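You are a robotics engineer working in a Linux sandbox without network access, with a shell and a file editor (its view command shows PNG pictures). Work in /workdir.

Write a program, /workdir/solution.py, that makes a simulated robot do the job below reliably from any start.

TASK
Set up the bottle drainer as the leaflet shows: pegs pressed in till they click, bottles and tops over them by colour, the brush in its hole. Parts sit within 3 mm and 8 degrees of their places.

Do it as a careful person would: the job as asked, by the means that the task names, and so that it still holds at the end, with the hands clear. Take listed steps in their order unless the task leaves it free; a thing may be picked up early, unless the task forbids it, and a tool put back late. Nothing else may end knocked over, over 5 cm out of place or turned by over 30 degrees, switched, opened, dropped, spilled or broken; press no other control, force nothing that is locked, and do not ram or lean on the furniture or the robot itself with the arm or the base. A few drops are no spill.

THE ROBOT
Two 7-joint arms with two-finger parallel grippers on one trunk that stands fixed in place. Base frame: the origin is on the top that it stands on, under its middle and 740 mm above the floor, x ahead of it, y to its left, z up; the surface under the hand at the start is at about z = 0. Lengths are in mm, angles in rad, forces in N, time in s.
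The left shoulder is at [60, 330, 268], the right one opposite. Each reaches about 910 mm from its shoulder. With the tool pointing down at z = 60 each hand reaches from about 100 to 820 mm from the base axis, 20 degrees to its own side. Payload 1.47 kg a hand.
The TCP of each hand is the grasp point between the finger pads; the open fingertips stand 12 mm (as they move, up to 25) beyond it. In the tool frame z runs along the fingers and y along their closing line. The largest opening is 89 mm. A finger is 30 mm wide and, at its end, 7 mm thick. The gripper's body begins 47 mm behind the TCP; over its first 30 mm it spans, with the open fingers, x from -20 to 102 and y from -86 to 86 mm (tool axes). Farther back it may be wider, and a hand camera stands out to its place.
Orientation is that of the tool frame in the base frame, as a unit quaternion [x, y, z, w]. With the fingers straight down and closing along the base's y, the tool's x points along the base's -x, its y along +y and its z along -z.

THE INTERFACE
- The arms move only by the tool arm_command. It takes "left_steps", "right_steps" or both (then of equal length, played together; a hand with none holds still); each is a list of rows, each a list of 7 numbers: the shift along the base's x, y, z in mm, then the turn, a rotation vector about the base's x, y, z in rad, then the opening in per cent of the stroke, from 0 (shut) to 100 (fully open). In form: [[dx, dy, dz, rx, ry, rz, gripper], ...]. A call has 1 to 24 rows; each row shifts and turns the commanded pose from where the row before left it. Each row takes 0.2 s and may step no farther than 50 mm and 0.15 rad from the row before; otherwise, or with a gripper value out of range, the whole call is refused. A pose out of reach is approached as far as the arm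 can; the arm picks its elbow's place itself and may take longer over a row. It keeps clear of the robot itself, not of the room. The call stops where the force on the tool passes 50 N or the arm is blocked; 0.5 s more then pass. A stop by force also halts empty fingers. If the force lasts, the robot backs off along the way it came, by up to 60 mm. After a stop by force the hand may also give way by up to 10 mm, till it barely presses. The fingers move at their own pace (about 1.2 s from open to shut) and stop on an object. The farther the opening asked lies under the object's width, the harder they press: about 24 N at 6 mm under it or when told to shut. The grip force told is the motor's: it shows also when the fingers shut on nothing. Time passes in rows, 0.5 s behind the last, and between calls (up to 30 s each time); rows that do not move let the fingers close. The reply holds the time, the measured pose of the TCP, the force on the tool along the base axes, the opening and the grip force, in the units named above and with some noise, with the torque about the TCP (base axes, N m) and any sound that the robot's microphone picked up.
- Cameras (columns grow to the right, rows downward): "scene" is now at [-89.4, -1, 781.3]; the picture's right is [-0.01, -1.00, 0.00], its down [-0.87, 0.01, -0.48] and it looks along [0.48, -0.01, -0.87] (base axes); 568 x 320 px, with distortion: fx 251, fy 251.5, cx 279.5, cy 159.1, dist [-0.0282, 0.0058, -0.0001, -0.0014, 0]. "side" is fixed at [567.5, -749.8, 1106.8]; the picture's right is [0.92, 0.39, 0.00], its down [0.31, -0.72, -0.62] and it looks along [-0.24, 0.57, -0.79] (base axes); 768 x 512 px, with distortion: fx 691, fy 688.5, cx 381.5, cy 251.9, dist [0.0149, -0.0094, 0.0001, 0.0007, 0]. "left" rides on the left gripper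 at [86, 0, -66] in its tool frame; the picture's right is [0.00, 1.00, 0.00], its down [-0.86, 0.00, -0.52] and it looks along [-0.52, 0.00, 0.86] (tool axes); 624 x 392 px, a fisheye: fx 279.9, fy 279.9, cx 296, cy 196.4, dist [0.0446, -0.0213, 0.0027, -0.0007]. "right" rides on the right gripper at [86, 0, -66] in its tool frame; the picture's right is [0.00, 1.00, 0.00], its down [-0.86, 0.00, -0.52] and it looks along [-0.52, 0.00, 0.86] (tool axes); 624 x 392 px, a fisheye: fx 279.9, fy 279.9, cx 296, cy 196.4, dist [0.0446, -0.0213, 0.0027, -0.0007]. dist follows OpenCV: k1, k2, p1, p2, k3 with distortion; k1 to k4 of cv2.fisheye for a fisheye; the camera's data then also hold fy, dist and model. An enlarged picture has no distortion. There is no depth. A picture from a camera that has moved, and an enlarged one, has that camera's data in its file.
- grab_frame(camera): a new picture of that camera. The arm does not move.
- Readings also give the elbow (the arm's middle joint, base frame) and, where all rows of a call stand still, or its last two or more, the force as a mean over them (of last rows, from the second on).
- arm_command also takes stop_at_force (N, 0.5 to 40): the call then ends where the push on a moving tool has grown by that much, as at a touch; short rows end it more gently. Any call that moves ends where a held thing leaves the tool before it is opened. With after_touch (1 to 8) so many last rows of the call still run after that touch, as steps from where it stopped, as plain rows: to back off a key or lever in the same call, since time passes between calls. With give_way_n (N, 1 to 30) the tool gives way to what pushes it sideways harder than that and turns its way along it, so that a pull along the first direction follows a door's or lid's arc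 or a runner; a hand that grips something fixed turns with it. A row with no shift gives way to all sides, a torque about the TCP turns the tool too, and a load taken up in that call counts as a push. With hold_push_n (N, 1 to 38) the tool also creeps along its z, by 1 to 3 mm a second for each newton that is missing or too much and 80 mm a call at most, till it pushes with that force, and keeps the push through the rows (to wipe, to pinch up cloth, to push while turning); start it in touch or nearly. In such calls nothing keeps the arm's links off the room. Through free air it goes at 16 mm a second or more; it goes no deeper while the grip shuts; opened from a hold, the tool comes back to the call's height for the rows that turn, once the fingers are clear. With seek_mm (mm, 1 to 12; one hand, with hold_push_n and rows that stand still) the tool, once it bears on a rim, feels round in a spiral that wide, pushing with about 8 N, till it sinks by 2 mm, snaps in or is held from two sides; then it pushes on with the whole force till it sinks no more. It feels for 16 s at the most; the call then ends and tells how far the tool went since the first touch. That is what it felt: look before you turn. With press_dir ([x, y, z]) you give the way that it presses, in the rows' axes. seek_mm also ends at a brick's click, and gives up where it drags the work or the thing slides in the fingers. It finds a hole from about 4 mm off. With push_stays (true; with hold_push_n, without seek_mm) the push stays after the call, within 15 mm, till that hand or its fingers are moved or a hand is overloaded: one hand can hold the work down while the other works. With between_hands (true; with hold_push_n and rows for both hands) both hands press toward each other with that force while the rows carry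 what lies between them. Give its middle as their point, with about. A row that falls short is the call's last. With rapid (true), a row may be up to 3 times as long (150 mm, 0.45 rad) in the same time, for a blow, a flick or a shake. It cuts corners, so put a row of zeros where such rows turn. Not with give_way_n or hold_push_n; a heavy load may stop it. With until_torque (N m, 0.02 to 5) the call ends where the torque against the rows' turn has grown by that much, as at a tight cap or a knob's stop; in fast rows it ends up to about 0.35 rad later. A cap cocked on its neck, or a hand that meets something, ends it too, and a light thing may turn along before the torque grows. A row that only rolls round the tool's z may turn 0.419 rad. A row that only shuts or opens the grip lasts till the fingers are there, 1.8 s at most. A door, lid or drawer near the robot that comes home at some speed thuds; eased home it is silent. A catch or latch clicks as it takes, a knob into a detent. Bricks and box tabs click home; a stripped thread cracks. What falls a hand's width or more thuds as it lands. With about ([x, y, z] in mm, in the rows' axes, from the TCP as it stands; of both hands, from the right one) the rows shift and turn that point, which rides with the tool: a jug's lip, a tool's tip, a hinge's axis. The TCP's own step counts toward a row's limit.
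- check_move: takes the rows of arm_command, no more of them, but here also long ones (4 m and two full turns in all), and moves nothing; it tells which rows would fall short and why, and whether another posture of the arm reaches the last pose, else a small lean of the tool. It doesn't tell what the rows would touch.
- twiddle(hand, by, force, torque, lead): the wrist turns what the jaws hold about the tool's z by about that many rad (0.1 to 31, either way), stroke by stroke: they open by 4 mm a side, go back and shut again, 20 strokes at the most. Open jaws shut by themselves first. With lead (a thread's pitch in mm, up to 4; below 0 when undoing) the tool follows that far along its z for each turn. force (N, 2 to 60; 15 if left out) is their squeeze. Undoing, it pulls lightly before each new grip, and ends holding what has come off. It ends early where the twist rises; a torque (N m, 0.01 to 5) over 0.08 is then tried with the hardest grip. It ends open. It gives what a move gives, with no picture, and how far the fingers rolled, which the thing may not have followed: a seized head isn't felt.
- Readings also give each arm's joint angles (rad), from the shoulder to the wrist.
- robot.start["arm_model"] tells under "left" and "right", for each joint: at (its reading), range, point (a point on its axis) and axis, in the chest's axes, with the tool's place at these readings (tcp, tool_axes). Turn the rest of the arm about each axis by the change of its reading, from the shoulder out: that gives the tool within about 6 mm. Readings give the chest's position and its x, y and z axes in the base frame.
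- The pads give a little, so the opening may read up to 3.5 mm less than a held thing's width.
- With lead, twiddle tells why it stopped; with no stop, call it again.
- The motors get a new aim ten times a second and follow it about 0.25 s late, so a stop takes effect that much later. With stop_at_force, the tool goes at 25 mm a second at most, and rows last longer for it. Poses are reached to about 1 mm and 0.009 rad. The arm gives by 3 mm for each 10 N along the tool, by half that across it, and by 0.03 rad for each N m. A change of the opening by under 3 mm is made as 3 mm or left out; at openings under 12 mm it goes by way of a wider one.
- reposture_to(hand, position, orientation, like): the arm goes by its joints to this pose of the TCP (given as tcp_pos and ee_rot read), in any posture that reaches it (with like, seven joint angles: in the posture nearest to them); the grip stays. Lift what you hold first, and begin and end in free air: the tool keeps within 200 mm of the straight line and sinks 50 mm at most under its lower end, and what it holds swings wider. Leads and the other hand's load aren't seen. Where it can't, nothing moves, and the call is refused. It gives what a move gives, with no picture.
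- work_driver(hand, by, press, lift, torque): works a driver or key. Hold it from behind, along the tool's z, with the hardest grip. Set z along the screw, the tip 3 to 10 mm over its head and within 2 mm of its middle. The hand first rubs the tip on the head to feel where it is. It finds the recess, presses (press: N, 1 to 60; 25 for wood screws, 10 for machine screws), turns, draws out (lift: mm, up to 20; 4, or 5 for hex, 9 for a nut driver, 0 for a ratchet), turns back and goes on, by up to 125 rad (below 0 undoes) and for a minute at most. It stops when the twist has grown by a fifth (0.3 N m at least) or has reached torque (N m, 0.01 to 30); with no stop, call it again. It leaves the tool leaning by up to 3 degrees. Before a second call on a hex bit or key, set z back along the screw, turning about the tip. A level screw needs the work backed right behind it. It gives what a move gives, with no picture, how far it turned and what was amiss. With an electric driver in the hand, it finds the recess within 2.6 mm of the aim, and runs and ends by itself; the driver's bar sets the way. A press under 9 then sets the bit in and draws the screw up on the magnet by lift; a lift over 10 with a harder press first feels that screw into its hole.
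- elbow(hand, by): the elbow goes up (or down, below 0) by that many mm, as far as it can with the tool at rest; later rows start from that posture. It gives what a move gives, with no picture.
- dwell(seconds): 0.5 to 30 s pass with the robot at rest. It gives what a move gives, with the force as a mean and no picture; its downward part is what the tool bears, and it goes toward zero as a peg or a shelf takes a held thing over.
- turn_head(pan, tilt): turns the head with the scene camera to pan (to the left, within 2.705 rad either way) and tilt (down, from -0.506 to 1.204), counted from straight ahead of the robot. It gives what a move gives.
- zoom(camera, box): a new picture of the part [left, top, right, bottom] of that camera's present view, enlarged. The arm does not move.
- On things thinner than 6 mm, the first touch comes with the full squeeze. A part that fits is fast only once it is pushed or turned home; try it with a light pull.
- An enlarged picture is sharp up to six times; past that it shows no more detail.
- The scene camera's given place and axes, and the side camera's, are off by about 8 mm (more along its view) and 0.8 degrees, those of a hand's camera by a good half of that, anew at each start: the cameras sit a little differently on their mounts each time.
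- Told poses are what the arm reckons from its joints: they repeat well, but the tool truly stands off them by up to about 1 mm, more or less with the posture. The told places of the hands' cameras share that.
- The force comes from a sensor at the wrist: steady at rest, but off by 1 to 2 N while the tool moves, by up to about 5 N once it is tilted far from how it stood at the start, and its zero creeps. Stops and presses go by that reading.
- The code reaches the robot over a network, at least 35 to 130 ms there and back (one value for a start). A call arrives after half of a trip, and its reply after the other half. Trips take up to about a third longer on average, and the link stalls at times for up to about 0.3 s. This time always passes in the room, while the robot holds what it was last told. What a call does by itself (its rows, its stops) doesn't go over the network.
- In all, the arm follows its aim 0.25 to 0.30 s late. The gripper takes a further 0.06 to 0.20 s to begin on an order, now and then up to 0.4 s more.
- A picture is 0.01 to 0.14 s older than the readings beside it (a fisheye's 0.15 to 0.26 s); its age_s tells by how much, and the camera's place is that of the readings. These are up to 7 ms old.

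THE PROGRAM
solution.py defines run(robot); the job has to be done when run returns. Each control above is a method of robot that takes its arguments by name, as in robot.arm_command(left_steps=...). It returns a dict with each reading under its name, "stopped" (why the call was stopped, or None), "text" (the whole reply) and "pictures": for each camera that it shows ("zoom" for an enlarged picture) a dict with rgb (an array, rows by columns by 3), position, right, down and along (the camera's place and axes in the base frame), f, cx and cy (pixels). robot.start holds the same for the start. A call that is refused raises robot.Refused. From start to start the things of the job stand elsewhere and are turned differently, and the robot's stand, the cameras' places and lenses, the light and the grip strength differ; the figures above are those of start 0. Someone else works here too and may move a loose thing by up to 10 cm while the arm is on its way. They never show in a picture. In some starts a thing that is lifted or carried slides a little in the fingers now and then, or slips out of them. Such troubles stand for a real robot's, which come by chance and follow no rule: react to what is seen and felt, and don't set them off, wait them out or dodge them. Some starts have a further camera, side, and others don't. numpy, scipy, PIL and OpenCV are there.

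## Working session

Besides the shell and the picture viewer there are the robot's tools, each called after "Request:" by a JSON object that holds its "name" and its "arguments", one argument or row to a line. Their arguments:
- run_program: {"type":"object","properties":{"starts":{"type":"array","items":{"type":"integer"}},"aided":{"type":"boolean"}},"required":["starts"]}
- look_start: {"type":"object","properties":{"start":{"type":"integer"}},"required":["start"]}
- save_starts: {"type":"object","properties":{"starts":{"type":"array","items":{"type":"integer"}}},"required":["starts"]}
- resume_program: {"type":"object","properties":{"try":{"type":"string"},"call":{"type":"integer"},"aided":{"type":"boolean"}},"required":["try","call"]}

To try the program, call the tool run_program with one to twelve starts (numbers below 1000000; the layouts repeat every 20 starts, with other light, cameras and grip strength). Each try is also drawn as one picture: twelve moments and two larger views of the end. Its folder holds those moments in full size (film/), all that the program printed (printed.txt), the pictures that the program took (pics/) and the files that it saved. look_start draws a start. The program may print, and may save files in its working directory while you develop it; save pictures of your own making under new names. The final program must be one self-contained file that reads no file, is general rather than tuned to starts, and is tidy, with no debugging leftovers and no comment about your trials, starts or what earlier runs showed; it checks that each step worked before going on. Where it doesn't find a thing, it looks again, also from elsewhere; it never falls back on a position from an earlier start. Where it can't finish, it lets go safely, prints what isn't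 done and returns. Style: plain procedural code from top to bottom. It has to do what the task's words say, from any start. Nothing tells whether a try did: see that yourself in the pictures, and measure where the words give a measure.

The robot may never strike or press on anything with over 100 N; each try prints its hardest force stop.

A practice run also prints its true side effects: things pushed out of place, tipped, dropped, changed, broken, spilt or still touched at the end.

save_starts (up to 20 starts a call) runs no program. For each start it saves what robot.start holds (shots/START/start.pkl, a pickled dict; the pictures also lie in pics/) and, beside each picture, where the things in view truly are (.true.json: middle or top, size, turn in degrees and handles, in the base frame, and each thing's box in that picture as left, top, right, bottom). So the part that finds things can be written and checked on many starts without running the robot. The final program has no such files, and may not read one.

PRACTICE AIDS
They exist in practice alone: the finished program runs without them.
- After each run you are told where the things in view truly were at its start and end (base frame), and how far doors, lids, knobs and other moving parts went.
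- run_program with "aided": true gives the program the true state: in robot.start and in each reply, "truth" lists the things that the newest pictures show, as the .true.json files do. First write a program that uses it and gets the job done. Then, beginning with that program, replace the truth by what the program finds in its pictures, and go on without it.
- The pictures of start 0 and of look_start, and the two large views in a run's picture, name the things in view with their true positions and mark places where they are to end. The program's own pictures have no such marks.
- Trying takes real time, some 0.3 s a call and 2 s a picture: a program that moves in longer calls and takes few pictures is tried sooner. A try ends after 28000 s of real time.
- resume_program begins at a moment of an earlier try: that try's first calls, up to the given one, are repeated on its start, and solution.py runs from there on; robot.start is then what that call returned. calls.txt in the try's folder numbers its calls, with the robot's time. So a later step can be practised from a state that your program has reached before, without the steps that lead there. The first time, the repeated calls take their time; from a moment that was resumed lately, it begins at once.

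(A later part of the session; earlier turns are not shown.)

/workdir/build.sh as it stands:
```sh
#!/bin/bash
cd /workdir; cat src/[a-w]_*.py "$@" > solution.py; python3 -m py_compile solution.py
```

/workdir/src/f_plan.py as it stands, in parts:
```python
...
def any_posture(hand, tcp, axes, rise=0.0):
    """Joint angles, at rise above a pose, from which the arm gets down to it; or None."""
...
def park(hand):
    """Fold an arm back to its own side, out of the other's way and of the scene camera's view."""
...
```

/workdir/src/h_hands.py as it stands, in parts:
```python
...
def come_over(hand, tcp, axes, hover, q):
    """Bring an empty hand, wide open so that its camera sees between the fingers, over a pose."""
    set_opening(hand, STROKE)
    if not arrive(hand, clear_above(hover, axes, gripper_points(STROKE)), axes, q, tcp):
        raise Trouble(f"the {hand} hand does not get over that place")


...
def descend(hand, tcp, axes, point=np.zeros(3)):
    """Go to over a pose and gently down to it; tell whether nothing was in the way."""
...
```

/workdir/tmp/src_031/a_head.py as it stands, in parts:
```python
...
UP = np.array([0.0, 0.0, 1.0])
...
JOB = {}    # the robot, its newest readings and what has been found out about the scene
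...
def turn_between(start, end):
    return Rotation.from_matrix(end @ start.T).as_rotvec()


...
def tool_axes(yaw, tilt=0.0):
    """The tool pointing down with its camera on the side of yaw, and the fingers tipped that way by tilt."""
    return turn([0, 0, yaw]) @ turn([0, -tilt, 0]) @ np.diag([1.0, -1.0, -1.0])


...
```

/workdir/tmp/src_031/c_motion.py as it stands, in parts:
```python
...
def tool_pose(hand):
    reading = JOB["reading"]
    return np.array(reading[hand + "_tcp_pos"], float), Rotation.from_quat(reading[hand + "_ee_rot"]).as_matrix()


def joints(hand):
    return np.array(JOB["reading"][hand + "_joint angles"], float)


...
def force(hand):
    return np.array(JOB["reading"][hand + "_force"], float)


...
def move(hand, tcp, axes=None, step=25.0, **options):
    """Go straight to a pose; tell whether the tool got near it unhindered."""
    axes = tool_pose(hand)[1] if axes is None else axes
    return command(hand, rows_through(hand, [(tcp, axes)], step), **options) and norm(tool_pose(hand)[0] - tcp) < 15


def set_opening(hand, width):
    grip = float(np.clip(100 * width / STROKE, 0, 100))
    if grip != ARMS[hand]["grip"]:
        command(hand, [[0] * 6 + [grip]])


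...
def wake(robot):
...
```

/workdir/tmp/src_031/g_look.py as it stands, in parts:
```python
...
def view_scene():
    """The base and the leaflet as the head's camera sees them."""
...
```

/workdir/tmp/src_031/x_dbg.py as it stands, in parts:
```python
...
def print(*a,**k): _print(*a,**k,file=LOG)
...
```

```bash
cd /workdir; echo ---114; grep -n -B8 -A12 "^short peg in hole 6: the short peg cannot" runs/037_start114/log.txt | grep -v "photo\|TEXT\|descend" | cut -c1-300; echo ---117; sed -n '/fill (2)/,/fill (5)/p' runs/037_start117/log.txt | grep -E "PLAN|^short|push|descend.*False| ! None|fill|REFUSED" | cut -c1-250 | sed 's/stopped in row.*asked; the[ a-z]*//' | head -50
```

```text
---114
154-  576 #374 PLAN pe short peg m[222.  369.8  10.9] a[-83.  56.   0.] s0.90 left cost 7.0 w19 pick ([229.3 364.9  33.7],yaw146/t40) place ([407.9 320.3  33.7],yaw150/t40) station pe short peg m[400.3 324.7  10.9] a[-87.  50.   0.] s0.90
155-  611 #376 reposture (right,[ 150. -540.  380.],yaw109/t0,[-0.1 -1.  -0.5  2.2 -0.4  1.9 -2.4]) -> None
158-  626 #383 close_look (pe short peg m[222.  369.8  10.9] a[-83.  56.   0.] s0.90,left,[229.3 364.9  33.7],yaw146/t40,[229.3 364.9 153.9],[-0.6 -0.5  0.8  2.7 -0.   1.5  2.5]) -> pe short peg m[223.6 371.8  10.9] a[-83.  56.   0.] s0.91
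160-  642 #393 grip (left,pe short peg m[223.6 371.8  10.9] a[-83.  56.   0.] s0.91,[230.9 366.8  33.7],yaw146/t40, short peg m[-8.   0.  23.1] a[76.  0. 64.] s0.00) -> None
161-  644 #395 take (pe short peg m[222.  369.8  10.9] a[-83.  56.   0.] s0.90,{}) -> True
162:short peg in hole 6: the short peg cannot be carried there
163-While clearing up: the short peg cannot be carried there
164-While clearing up: the short peg cannot be carried there
166-  651 #400 held short peg foot [-23.   -0.   11.2] -> [-23.    0.2  11. ] dax [ 0. -0. -0.] s0.79  
169-  663 #409   ! None stopped in row 5 (left hand): the force on the tool changed by as much as was asked; the c [395.6 316.7  34.3] [ 0.2 -1.3  1. ]
170-  666 #410 lower (left,pe short peg m[399.9 325.2  10.9] a[50. 87.  0.] s0.91) -> 0.2
171-  667 #411 release (left) -> pe short peg m[400.5 325.1  11.1] a[50. 86.  0.] s0.00
172-  671 #414 PLAN pe short peg m[400.5 325.1  11.1] a[50. 86.  0.] s1.00 left cost 6.2 w23 pick ([395.  315.7  36.9],yaw60/t40) place ([409.2 319.9  36.7],yaw150/t40) station pe short peg m[399.9 325.2  10.9] a[-87.  50.   0.] s1.00
---117
  322 #209 fill (2) -> True
  322 #209 PLAN pe short peg m[262.1 323.3  24. ] a[ -0.  -0. 100.] s1.00 left cost 0.7 w24 pick ([262.1 323.3  46.7],yaw-30/t0) place ([319.2 193.   55.7],yaw-0/t0) 
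  343 #221 descend (left,[261.6 323.7  46.7],yaw-30/t0) -> False
short peg in hole 4: the fingers met something on their way to the short peg
  355 #229 PLAN pe short peg m[262.  323.4  24. ] a[ -0.  -0. 100.] s1.00 left cost 0.8 w24 pick ([262.  323.4  46.7],yaw45/t0) place ([319.2 193.   55.7],yaw-0/t0) 
  391 #244 descend (left,[261.9 323.4  46.7],yaw45/t0) -> False
short peg in hole 4: the fingers met something on their way to the short peg
  403 #252 push_plan (pe short peg m[221.  427.7  11.3] a[-53.  85.  -3.] s0.94) -> ([10.1 -2.7  0. ],left,[199.3 433.5  38.6],yaw75/t0,[199.3 433.5 170.3],[ 0.3 -1.1 -0.6  2.8 -0.6  1.6  1.5])
  444 #270   ! None [208.4 431.6  39. ] [-0.5  0.1 -0.9]
  449 #273 push_out (pe short peg m[221.  427.7  11.3] a[-53.  85.  -3.] s0.94) -> True
  458 #279 PLAN pe short peg m[262.6 323.1  24. ] a[ -0.  -0. 100.] s1.00 left cost 0.6 w24 pick ([262.6 323.1  46.7],yaw0/t0) place ([319.2 193.   55.7],yaw-0/t0) 
  493 #295 descend (left,[262.5 323.1  46.7],yaw0/t0) -> False
short peg in hole 4: the fingers met something on their way to the short peg
  505 #303 PLAN pe short peg m[262.7 322.9  24. ] a[  0.   0. 100.] s1.00 left cost 0.8 w24 pick ([262.7 322.9  46.7],yaw60/t-0) place ([319.2 193.   55.7],yaw-0/t0) 
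  545 #320 descend (left,[262.5 323.2  46.7],yaw60/t-0) -> False
short peg in hole 4: the fingers met something on their way to the short peg
  558 #328 push_plan (pe short peg m[276.6 381.1  10.9] a[-19.  98.  -0.] s0.81) -> ([ 28.6 -16.5   0. ],left,[269.1 407.   38.6],yaw60/t0,[269.1 407.  170.3],[-0.3 -0.7  0.1  2.8 -0.1  1.2  0.9])
  596 #342   ! None [281.5 400.3  40. ] [-0.7  0.4 -0.7]
  602 #345 push_out (pe short peg m[276.6 381.1  10.9] a[-19.  98.  -0.] s0.81) -> True
  612 #351 PLAN pe short peg m[264.4 321.6  24. ] a[ -0.  -0. 100.] s1.00 left cost 1.0 w24 pick ([264.4 321.6  46.7],yaw-15/t0) place ([319.2 193.   55.7],yaw-0/t0) 
  692 #409 fill (3) -> True
  692 #409 PLAN pe short peg m[224.6 425.3  11. ] a[-50.  86.   1.] s0.87 left cost 3.6 w17 pick ([215.8 440.3  31.5],yaw-60/t56) place ([279.3 147.4  56.8],yaw75/t-34) 
  794 #492 fill (4) -> True
  794 #492 PLAN pe short peg m[283.4 375.4  11.8] a[ -8. 100.   5.] s0.87 left cost 3.6 w19 pick ([284.8 359.1  33.9],yaw95/t-37) place ([402.6 346.2  33.7],yaw-86/t-40) station pe short peg m[403.5 331.   10.9] a[   6. -100.    0.] s0.87
  846 #525   ! None [402.3 348.5  33.9] [-0.9  0.9 -0.5]
  855 #530 PLAN pe short peg m[403.8 331.3  10.7] a[   6. -100.    0.] s1.00 left cost 0.9 w23 pick ([404.8 315.6  33.5],yaw94/t40) place ([210.8  45.9  55.3],yaw-135/t-50) 
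  965 #611 fill (5) -> True
```

```bash
cd /workdir && grep -nE " #(21[0-9]|22[0-3]|24[0-5]|35[0-9]|36[0-9]) " runs/037_start117/log.txt | cut -c1-420; grep -h -B1 "descend.*False" runs/03[27]*/log.txt runs/029*/log.txt | grep -v "^--" | cut -c1-260 | head -30
```

```text
104:  328 #212 photo 30 left
105:  332 #215 photo 31 left
106:  332 #215 close_look (pe short peg m[262.1 323.3  24. ] a[ -0.  -0. 100.] s1.00,left,[262.1 323.3  46.7],yaw-30/t0,[262.1 323.3 150.1],[-1.  -1.5  0.9  2.9  0.9  1.7 -1.3]) -> pe short peg m[261.6 323.7  24. ] a[ -0.  -0. 100.] s1.00
107:  343 #221 descend (left,[261.6 323.7  46.7],yaw-30/t0) -> False
108:  343 #221 grip (left,pe short peg m[261.6 323.7  24. ] a[ -0.  -0. 100.] s1.00,[261.6 323.7  46.7],yaw-30/t0, short peg m[ 0.   0.  22.7] a[   0.    0. -100.] s0.00) RAISED the fingers met something on their way to the short peg
109:  343 #221 take (pe short peg m[262.1 323.3  24. ] a[ -0.  -0. 100.] s1.00,{}) RAISED the fingers met something on their way to the short peg
119:  391 #244 descend (left,[261.9 323.4  46.7],yaw45/t0) -> False
120:  391 #244 grip (left,pe short peg m[261.9 323.4  24. ] a[ -0.   0. 100.] s1.00,[261.9 323.4  46.7],yaw45/t0, short peg m[ 0.   0.  22.7] a[   0.    0. -100.] s0.00) RAISED the fingers met something on their way to the short peg
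121:  391 #244 take (pe short peg m[262.  323.4  24. ] a[ -0.  -0. 100.] s1.00,{}) RAISED the fingers met something on their way to the short peg
171:  612 #351 photo 53 left
173:  612 #351 look_at ([305.8 365.    0. ],0) missing [] doubt []
174:  612 #351 PLAN pe short peg m[264.4 321.6  24. ] a[ -0.  -0. 100.] s1.00 left cost 1.0 w24 pick ([264.4 321.6  46.7],yaw-15/t0) place ([319.2 193.   55.7],yaw-0/t0) 
175:  629 #355 photo 54 left
176:  633 #358 photo 55 left
177:  633 #358 close_look (pe short peg m[264.4 321.6  24. ] a[ -0.  -0. 100.] s1.00,left,[264.4 321.6  46.7],yaw-15/t0,[264.4 321.6 150.1],[ 1.1 -1.5 -0.9  2.9 -0.9  1.7  0.7]) -> pe short peg m[264.4 321.9  24.1] a[ -0.  -0. 100.] s1.00
178:  644 #363 descend (left,[264.4 321.9  46.7],yaw-15/t0) -> True
179:  645 #364 grip (left,pe short peg m[264.4 321.9  24.1] a[ -0.  -0. 100.] s1.00,[264.4 321.9  46.7],yaw-15/t0, short peg m[ 0.   0.  22.7] a[   0.    0. -100.] s0.00) -> None
180:  648 #366 take (pe short peg m[264.4 321.6  24. ] a[ -0.  -0. 100.] s1.00,{}) -> True
181:  652 #369 photo 56 left
  344 #224 close_look (pe short peg m[260.9 326.7  24. ] a[ -0.   0. 100.] s1.00,left,[260.9 326.7  46.7],yaw30/t0,[260.9 326.7 150.1],[ 1.1 -1.6 -0.9  2.9 -0.9  1.7  1.4]) -> pe short peg m[260.8 326.2  24. ] a[ -0.   0. 100.] s1.00
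  358 #233 descend (left,[260.8 326.2  46.7],yaw30/t0) -> False
  332 #215 close_look (pe short peg m[262.1 323.3  24. ] a[ -0.  -0. 100.] s1.00,left,[262.1 323.3  46.7],yaw-30/t0,[262.1 323.3 150.1],[-1.  -1.5  0.9  2.9  0.9  1.7 -1.3]) -> pe short peg m[261.6 323.7  24. ] a[ -0.  -0. 100.] s1.00
  343 #221 descend (left,[261.6 323.7  46.7],yaw-30/t0) -> False
  379 #237 close_look (pe short peg m[262.  323.4  24. ] a[ -0.  -0. 100.] s1.00,left,[262.  323.4  46.7],yaw45/t0,[262.  323.4 150.1],[ 1.1 -1.6 -0.9  2.9 -0.9  1.7  1.7]) -> pe short peg m[261.9 323.4  24. ] a[ -0.   0. 100.] s1.00
  391 #244 descend (left,[261.9 323.4  46.7],yaw45/t0) -> False
  480 #286 close_look (pe short peg m[262.6 323.1  24. ] a[ -0.  -0. 100.] s1.00,left,[262.6 323.1  46.7],yaw0/t0,[262.6 323.1 150.1],[-1.  -1.5  0.9  2.9  0.9  1.7 -0.8]) -> pe short peg m[262.5 323.1  24.1] a[ -0.  -0. 100.] s1.00
  493 #295 descend (left,[262.5 323.1  46.7],yaw0/t0) -> False
  532 #311 close_look (pe short peg m[262.7 322.9  24. ] a[  0.   0. 100.] s1.00,left,[262.7 322.9  46.7],yaw60/t-0,[262.7 322.9 150.1],[-1.  -1.5  0.9  2.9  0.9  1.7  0.2]) -> pe short peg m[262.5 323.2  24. ] a[  0.   0. 100.] s1.00
  545 #320 descend (left,[262.5 323.2  46.7],yaw60/t-0) -> False
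 1137 #662   ! None stopped in row 5 (left hand): the arm was blocked (forearm on something outside); the comm [378.5  68.6  97. ] [ 0.   1.1 -0.3]
 1142 #663 descend (left,[375.1  69.8  70.2],yaw-120/t53,[-17.2   0.1  42.4]) -> False
 1206 #699   ! None stopped in row 5 (left hand): the force on the tool changed by as much as was asked; the c [319.2 109.5  63.5] [ 0.3 -0.3  0. ]
 1209 #700 descend (left,[319.2 109.5  53.4],yaw108/t1) -> False
 1307 #762   ! None stopped in row 3 (left hand): the force on the tool changed by as much as was asked; the c [413.4 329.1 119.3] [ 0.1  0.1 -0.7]
 1310 #763 descend (left,[413.8 329.   34. ],yaw-0/t-23) -> False
 1337 #780   ! None stopped in row 3 (left hand): the force on the tool changed by as much as was asked; the c [416.7 329.2 124.1] [0.2 0.3 0.5]
 1340 #781 descend (left,[416.4 329.1  34.2],yaw-0/t-30) -> False
 1508 #900   ! None stopped in row 3 (left hand): the force on the tool changed by as much as was asked; the c [414.9 329.2 117.5] [ 0.6  0.5 -0.4]
 1512 #901 descend (left,[414.6 329.9  34. ],yaw-0/t-23) -> False
 1539 #919   ! None stopped in row 3 (left hand): the force on the tool changed by as much as was asked; the c [418.2 329.6 125.1] [-0.1  0.2  0.3]
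 1542 #920 descend (left,[418.4 330.2  34.3],yaw-0/t-30) -> False
 1609 #960   ! None stopped in row 3 (left hand): the force on the tool changed by as much as was asked; the c [416.1 332.9 110.2] [ 0.3  0.8 -0.7]
 1612 #961 descend (left,[416.2 333.   33.9],yaw9/t-23) -> False
 1640 #979   ! None stopped in row 3 (left hand): the force on the tool changed by as much as was asked; the c [419.1 334.6 120.7] [ 0.4  0.9 -0.6]
 1644 #980 descend (left,[419.  334.   34.3],yaw9/t-30) -> False
 1710 #1020   ! None stopped in row 3 (left hand): the force on the tool changed by as much as was asked; the c [419.  340.6 117.5] [ 0.3  0.6 -1.1]
 1714 #1021 descend (left,[419.  340.5  33.9],yaw9/t-23) -> False
 1741 #1039   ! None stopped in row 3 (left hand): the force on the tool changed by as much as was asked; the c [420.2 341.  120.7] [ 0.5  0.4 -0.7]
 1745 #1040 descend (left,[421.2 340.9  34.4],yaw9/t-29) -> False
```

```bash
cd /workdir && cat > src/x1.py <<'E'
def run(robot):
    global command
    wake(robot)
    JOB["base"], JOB["leaflet"] = view_scene()
    h='left';c=command
    for p,yaw in (([261.6,323.7,46.7],-30),([261.9,323.4,46.7],45),([262.5,323.1,46.7],0)):
        p=np.array(p)+[0,0,0];ax=tool_axes(np.radians(yaw));q=any_posture(h,p,ax,103);JOB['barred']=[]
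        command=c
        come_over(h,p,ax,p+130*UP,q);set_opening(h,24)
        def cc(*a,**k):
            r=c(*a,**k);print('   ',len(a[1]),r,tool_pose(h)[0]-p,np.degrees(turn_between(ax,tool_pose(h)[1])),joints(h).round(2).tolist(),force(h),JOB['reading']['time']);return r
        command=cc
        descend(h,p,ax)
        print(JOB['reading']['text'][:200].replace('\n','|'))
        move(h,p,ax,step=2,stop_at_force=4)
        command=c
        move(h,p+130*UP);park(h)
E
./build.sh src/x_dbg.py src/x1.py
```

```text
(no output)
```

Request:
{"name": "run_program", "arguments": {
  "starts": [117],
  "aided": true
}}

```text
start 117: the program ran to its end; ended at 104 s after 53 calls; force stops 0; side effects: none; picture: runs/038_start117/film.png
truly, at the start (base frame, mm): drainer base middle [293.0, 80.0, 14.0], turned -125.0 degrees; pink baby bottle middle [356.0, -252.0, 57.0], turned -91.0 degrees; pink bottle top middle [445.0, -166.0, 30.0], turned -91.0 degrees; green baby bottle middle [444.0, -254.0, 57.0], turned -91.0 degrees; green bottle top middle [250.0, -154.0, 30.0], turned 82.0 degrees; blue baby bottle middle [163.0, -209.0, 53.0], turned 80.0 degrees; blue bottle top middle [357.0, -164.0, 30.0], turned -91.0 degrees; teat brush middle [433.0, 389.0, 79.0], turned -87.0 degrees; long peg middle [345.0, 439.0, 54.0], turned -87.0 degrees; long peg middle [349.0, 384.0, 54.0], turned -87.0 degrees; long peg middle [352.0, 329.0, 54.0], turned -87.0 degrees; short peg middle [223.0, 429.0, 11.0], turned -58.0 degrees; short peg middle [278.0, 382.0, 11.0], turned -79.0 degrees; short peg middle [262.0, 324.0, 24.0], turned -87.0 degrees; drainer leaflet middle [615.0, 85.0, 133.0], turned -90.0 degrees; grey tray middle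 [339.0, 383.0, 13.0], turned -87.0 degrees
truly, at the end (base frame, mm): drainer base middle [293.0, 80.0, 14.0], turned -125.0 degrees; pink baby bottle middle [356.0, -252.0, 57.0], turned -91.0 degrees; pink bottle top middle [445.0, -166.0, 30.0], turned -91.0 degrees; green baby bottle middle [444.0, -254.0, 57.0], turned -91.0 degrees; green bottle top middle [250.0, -154.0, 30.0], turned 82.0 degrees; blue baby bottle middle [163.0, -209.0, 53.0], turned 80.0 degrees; blue bottle top middle [357.0, -164.0, 30.0], turned -91.0 degrees; teat brush middle [433.0, 389.0, 79.0], turned -87.0 degrees; long peg middle [345.0, 439.0, 54.0], turned -87.0 degrees; long peg middle [349.0, 384.0, 54.0], turned -87.0 degrees; long peg middle [352.0, 329.0, 54.0], turned -87.0 degrees; short peg middle [223.0, 429.0, 11.0], turned -58.0 degrees; short peg middle [278.0, 382.0, 11.0], turned -79.0 degrees; short peg middle [262.0, 324.0, 24.0], turned -87.0 degrees; glass brush middle [350.0, -685.0, 99.0], turned -90.0 degrees; steel beaker middle [265.0, -685.0, 57.0], turned -90.0 degrees
```

```bash
cd /workdir && grep -vE "reposture|find_|photo" runs/038_start117/log.txt | cut -c1-220 | tail -32
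```

```text
    6 #7   TEXT grab_frame taken
    6 #8   TEXT zoom 2.01 times; it has an f, cx and cy of its own
    1 True [  0.7  -0.6 130. ] [-0.  -0.1  0.1] [-0.36, -1.08, 0.36, 2.92, 0.33, 1.28, -0.8] [-0.1 -0.2  0.3] 18.1
    6 True [-0.2  0.4 16.4] [-0.1  0.4  0.1] [-0.26, -0.74, 0.45, 3.14, 0.45, 0.75, -0.78] [-0.1  0.1  0. ] 23.3
    1 True [ 0.4 -0.8 15.4] [-0.  -0.1 -0.4] [-0.24, -0.74, 0.45, 3.15, 0.46, 0.74, -0.78] [-0.1  0.   0.2] 24.1
    1 True [ 0.5  0.6 16.6] [-0.  -0.1  0.1] [-0.25, -0.75, 0.45, 3.15, 0.46, 0.74, -0.78] [-0.2 -0.1  0.1] 25.0
    1 True [-0.3  0.4 16.3] [-0.1  0.   0.1] [-0.24, -0.75, 0.44, 3.15, 0.44, 0.74, -0.77] [-0.1  0.   0.2] 25.8
    1 True [-0.6 -0.6 15.4] [0.  0.  0.1] [-0.23, -0.75, 0.44, 3.15, 0.44, 0.74, -0.76] [0.  0.1 0. ] 26.6
    1 True [ 0.6  0.4 16.1] [-0.  -0.1  0.1] [-0.24, -0.74, 0.44, 3.15, 0.44, 0.74, -0.77] [-0.3 -0.2  0.1] 27.4
    9 True [0.2 0.2 0.2] [ 0.2  0.3 -0.3] [0.77, -0.95, -1.12, 3.09, -1.08, 0.98, 0.19] [0.  0.1 0.2] 31.3
   31 #19 descend (left,[261.6 323.7  46.7],yaw-30/t0) -> True
time: 31.3|left_tcp_pos: [261.8, 323.9, 46.9]|left_ee_rot: [0.965, -0.261, -0.003, -0.001]|left_force: [0.0, 0.1, 0.2]|left_moment: [-0.01, 0.0, 0.0]|left_width: 24.1|left_grip_force: 0.1|left_joint a
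    1 True [0.  0.  0.3] [ 0.2 -0.2  0.1] [0.76, -0.95, -1.11, 3.1, -1.09, 0.97, 0.2] [-0.1 -0.1  0.2] 32.1
    1 True [ -0.3  -0.8 130.1] [ 0.3 -0.  -0.1] [-0.73, -1.26, 0.65, 2.89, 0.61, 1.46, 0.21] [-0.1  0.2  0. ] 51.6
    6 True [-0.7  0.  16. ] [0.1 0.  0. ] [-0.23, -0.75, 0.43, 3.15, 0.43, 0.74, 0.55] [0.  0.  0.5] 57.3
    1 True [ 0.5  0.1 16.1] [ 0.  -0.1  0. ] [-0.23, -0.74, 0.43, 3.15, 0.43, 0.74, 0.55] [-0.1 -0.1  0.3] 58.1
    1 True [ 0.5  0.1 16.1] [ 0.  -0.1  0. ] [-0.23, -0.74, 0.43, 3.15, 0.43, 0.74, 0.55] [ 0.  -0.1  0.3] 58.9
    1 True [-0.8  0.  15.9] [-0.4 -0.   0. ] [-0.23, -0.75, 0.42, 3.15, 0.43, 0.74, 0.54] [-0.2 -0.2  0.3] 59.7
    1 True [ 0.4  0.2 16. ] [ 0.  -0.1  0. ] [-0.23, -0.74, 0.43, 3.15, 0.43, 0.74, 0.55] [-0.1  0.1  0.1] 60.5
    1 True [ 0.3  0.2 15.9] [ 0.  -0.1  0. ] [-0.23, -0.74, 0.43, 3.15, 0.43, 0.74, 0.55] [0.  0.1 0.1] 61.4
    8 True [-0.3 -0.1 -0.6] [0.1 0.  0. ] [0.75, -0.93, -1.1, 3.1, -1.07, 0.95, 1.49] [ 0.1 -0.2  0.2] 65.4
   65 #36 descend (left,[261.9 323.4  46.7],yaw45/t0) -> True
time: 65.4|left_tcp_pos: [261.6, 323.3, 46.1]|left_ee_rot: [0.924, 0.383, 0.0, -0.001]|left_force: [0.1, -0.2, 0.2]|left_moment: [0.03, 0.01, -0.01]|left_width: 23.7|left_grip_force: 0.1|left_joint an
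    1 True [-0.7 -0.1  0.7] [0.1 0.  0. ] [0.75, -0.94, -1.09, 3.1, -1.07, 0.96, 1.49] [ 0.1 -0.2  0.2] 66.2
    1 True [  0.9  -0.4 129.9] [0.  0.3 0. ] [-0.51, -1.12, 0.48, 2.91, 0.44, 1.34, -0.39] [-0.1  0.1  0.4] 87.3
    6 True [-0.8  0.  16.6] [-0.1  0.   0.1] [-0.23, -0.75, 0.42, 3.15, 0.43, 0.74, -0.23] [-0.3  0.   0. ] 92.8
    1 True [ 0.3  0.  15.7] [-0.1 -0.1  0.1] [-0.23, -0.74, 0.43, 3.15, 0.43, 0.73, -0.23] [-0.2  0.   0.1] 93.6
    8 True [0.2 0.2 4. ] [0.  0.  0.1] [-0.21, -0.66, 0.41, 3.16, 0.42, 0.64, -0.22] [ 0.   0.2 -0.1] 95.9
   96 #49 descend (left,[262.5 323.1  46.7],yaw0/t0) -> False
time: 95.9|left_tcp_pos: [262.7, 323.3, 50.7]|left_ee_rot: [1.0, 0.001, 0.0, 0.0]|left_force: [0.0, 0.2, -0.1]|left_moment: [-0.02, -0.01, 0.0]|left_width: 24.1|left_grip_force: 0.1|left_joint angles:
    3 True [0.3 0.2 4. ] [-0.1 -0.1  0.1] [-0.21, -0.66, 0.41, 3.16, 0.42, 0.64, -0.22] [-0.1  0.2 -0.1] 97.1
```

```bash
cd /workdir && cat build.sh && wc -l src/*.py
```

```text
#!/bin/bash
cd /workdir; cat src/[a-w]_*.py "$@" > solution.py; python3 -m py_compile solution.py
   228 src/a_head.py
    76 src/b_camera.py
   171 src/c_motion.py
   141 src/d_fit.py
   217 src/e_find.py
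   438 src/f_plan.py
   165 src/g_look.py
   235 src/h_hands.py
   224 src/i_job.py
    17 src/x1.py
     7 src/x2.py
    30 src/x5.py
     9 src/x6.py
    38 src/x7.py
    27 src/x8.py
     8 src/x9.py
    91 src/x_dbg.py
    31 src/x_drop.py
    32 src/x_exp.py
    14 src/x_res.py
  2199 total
```

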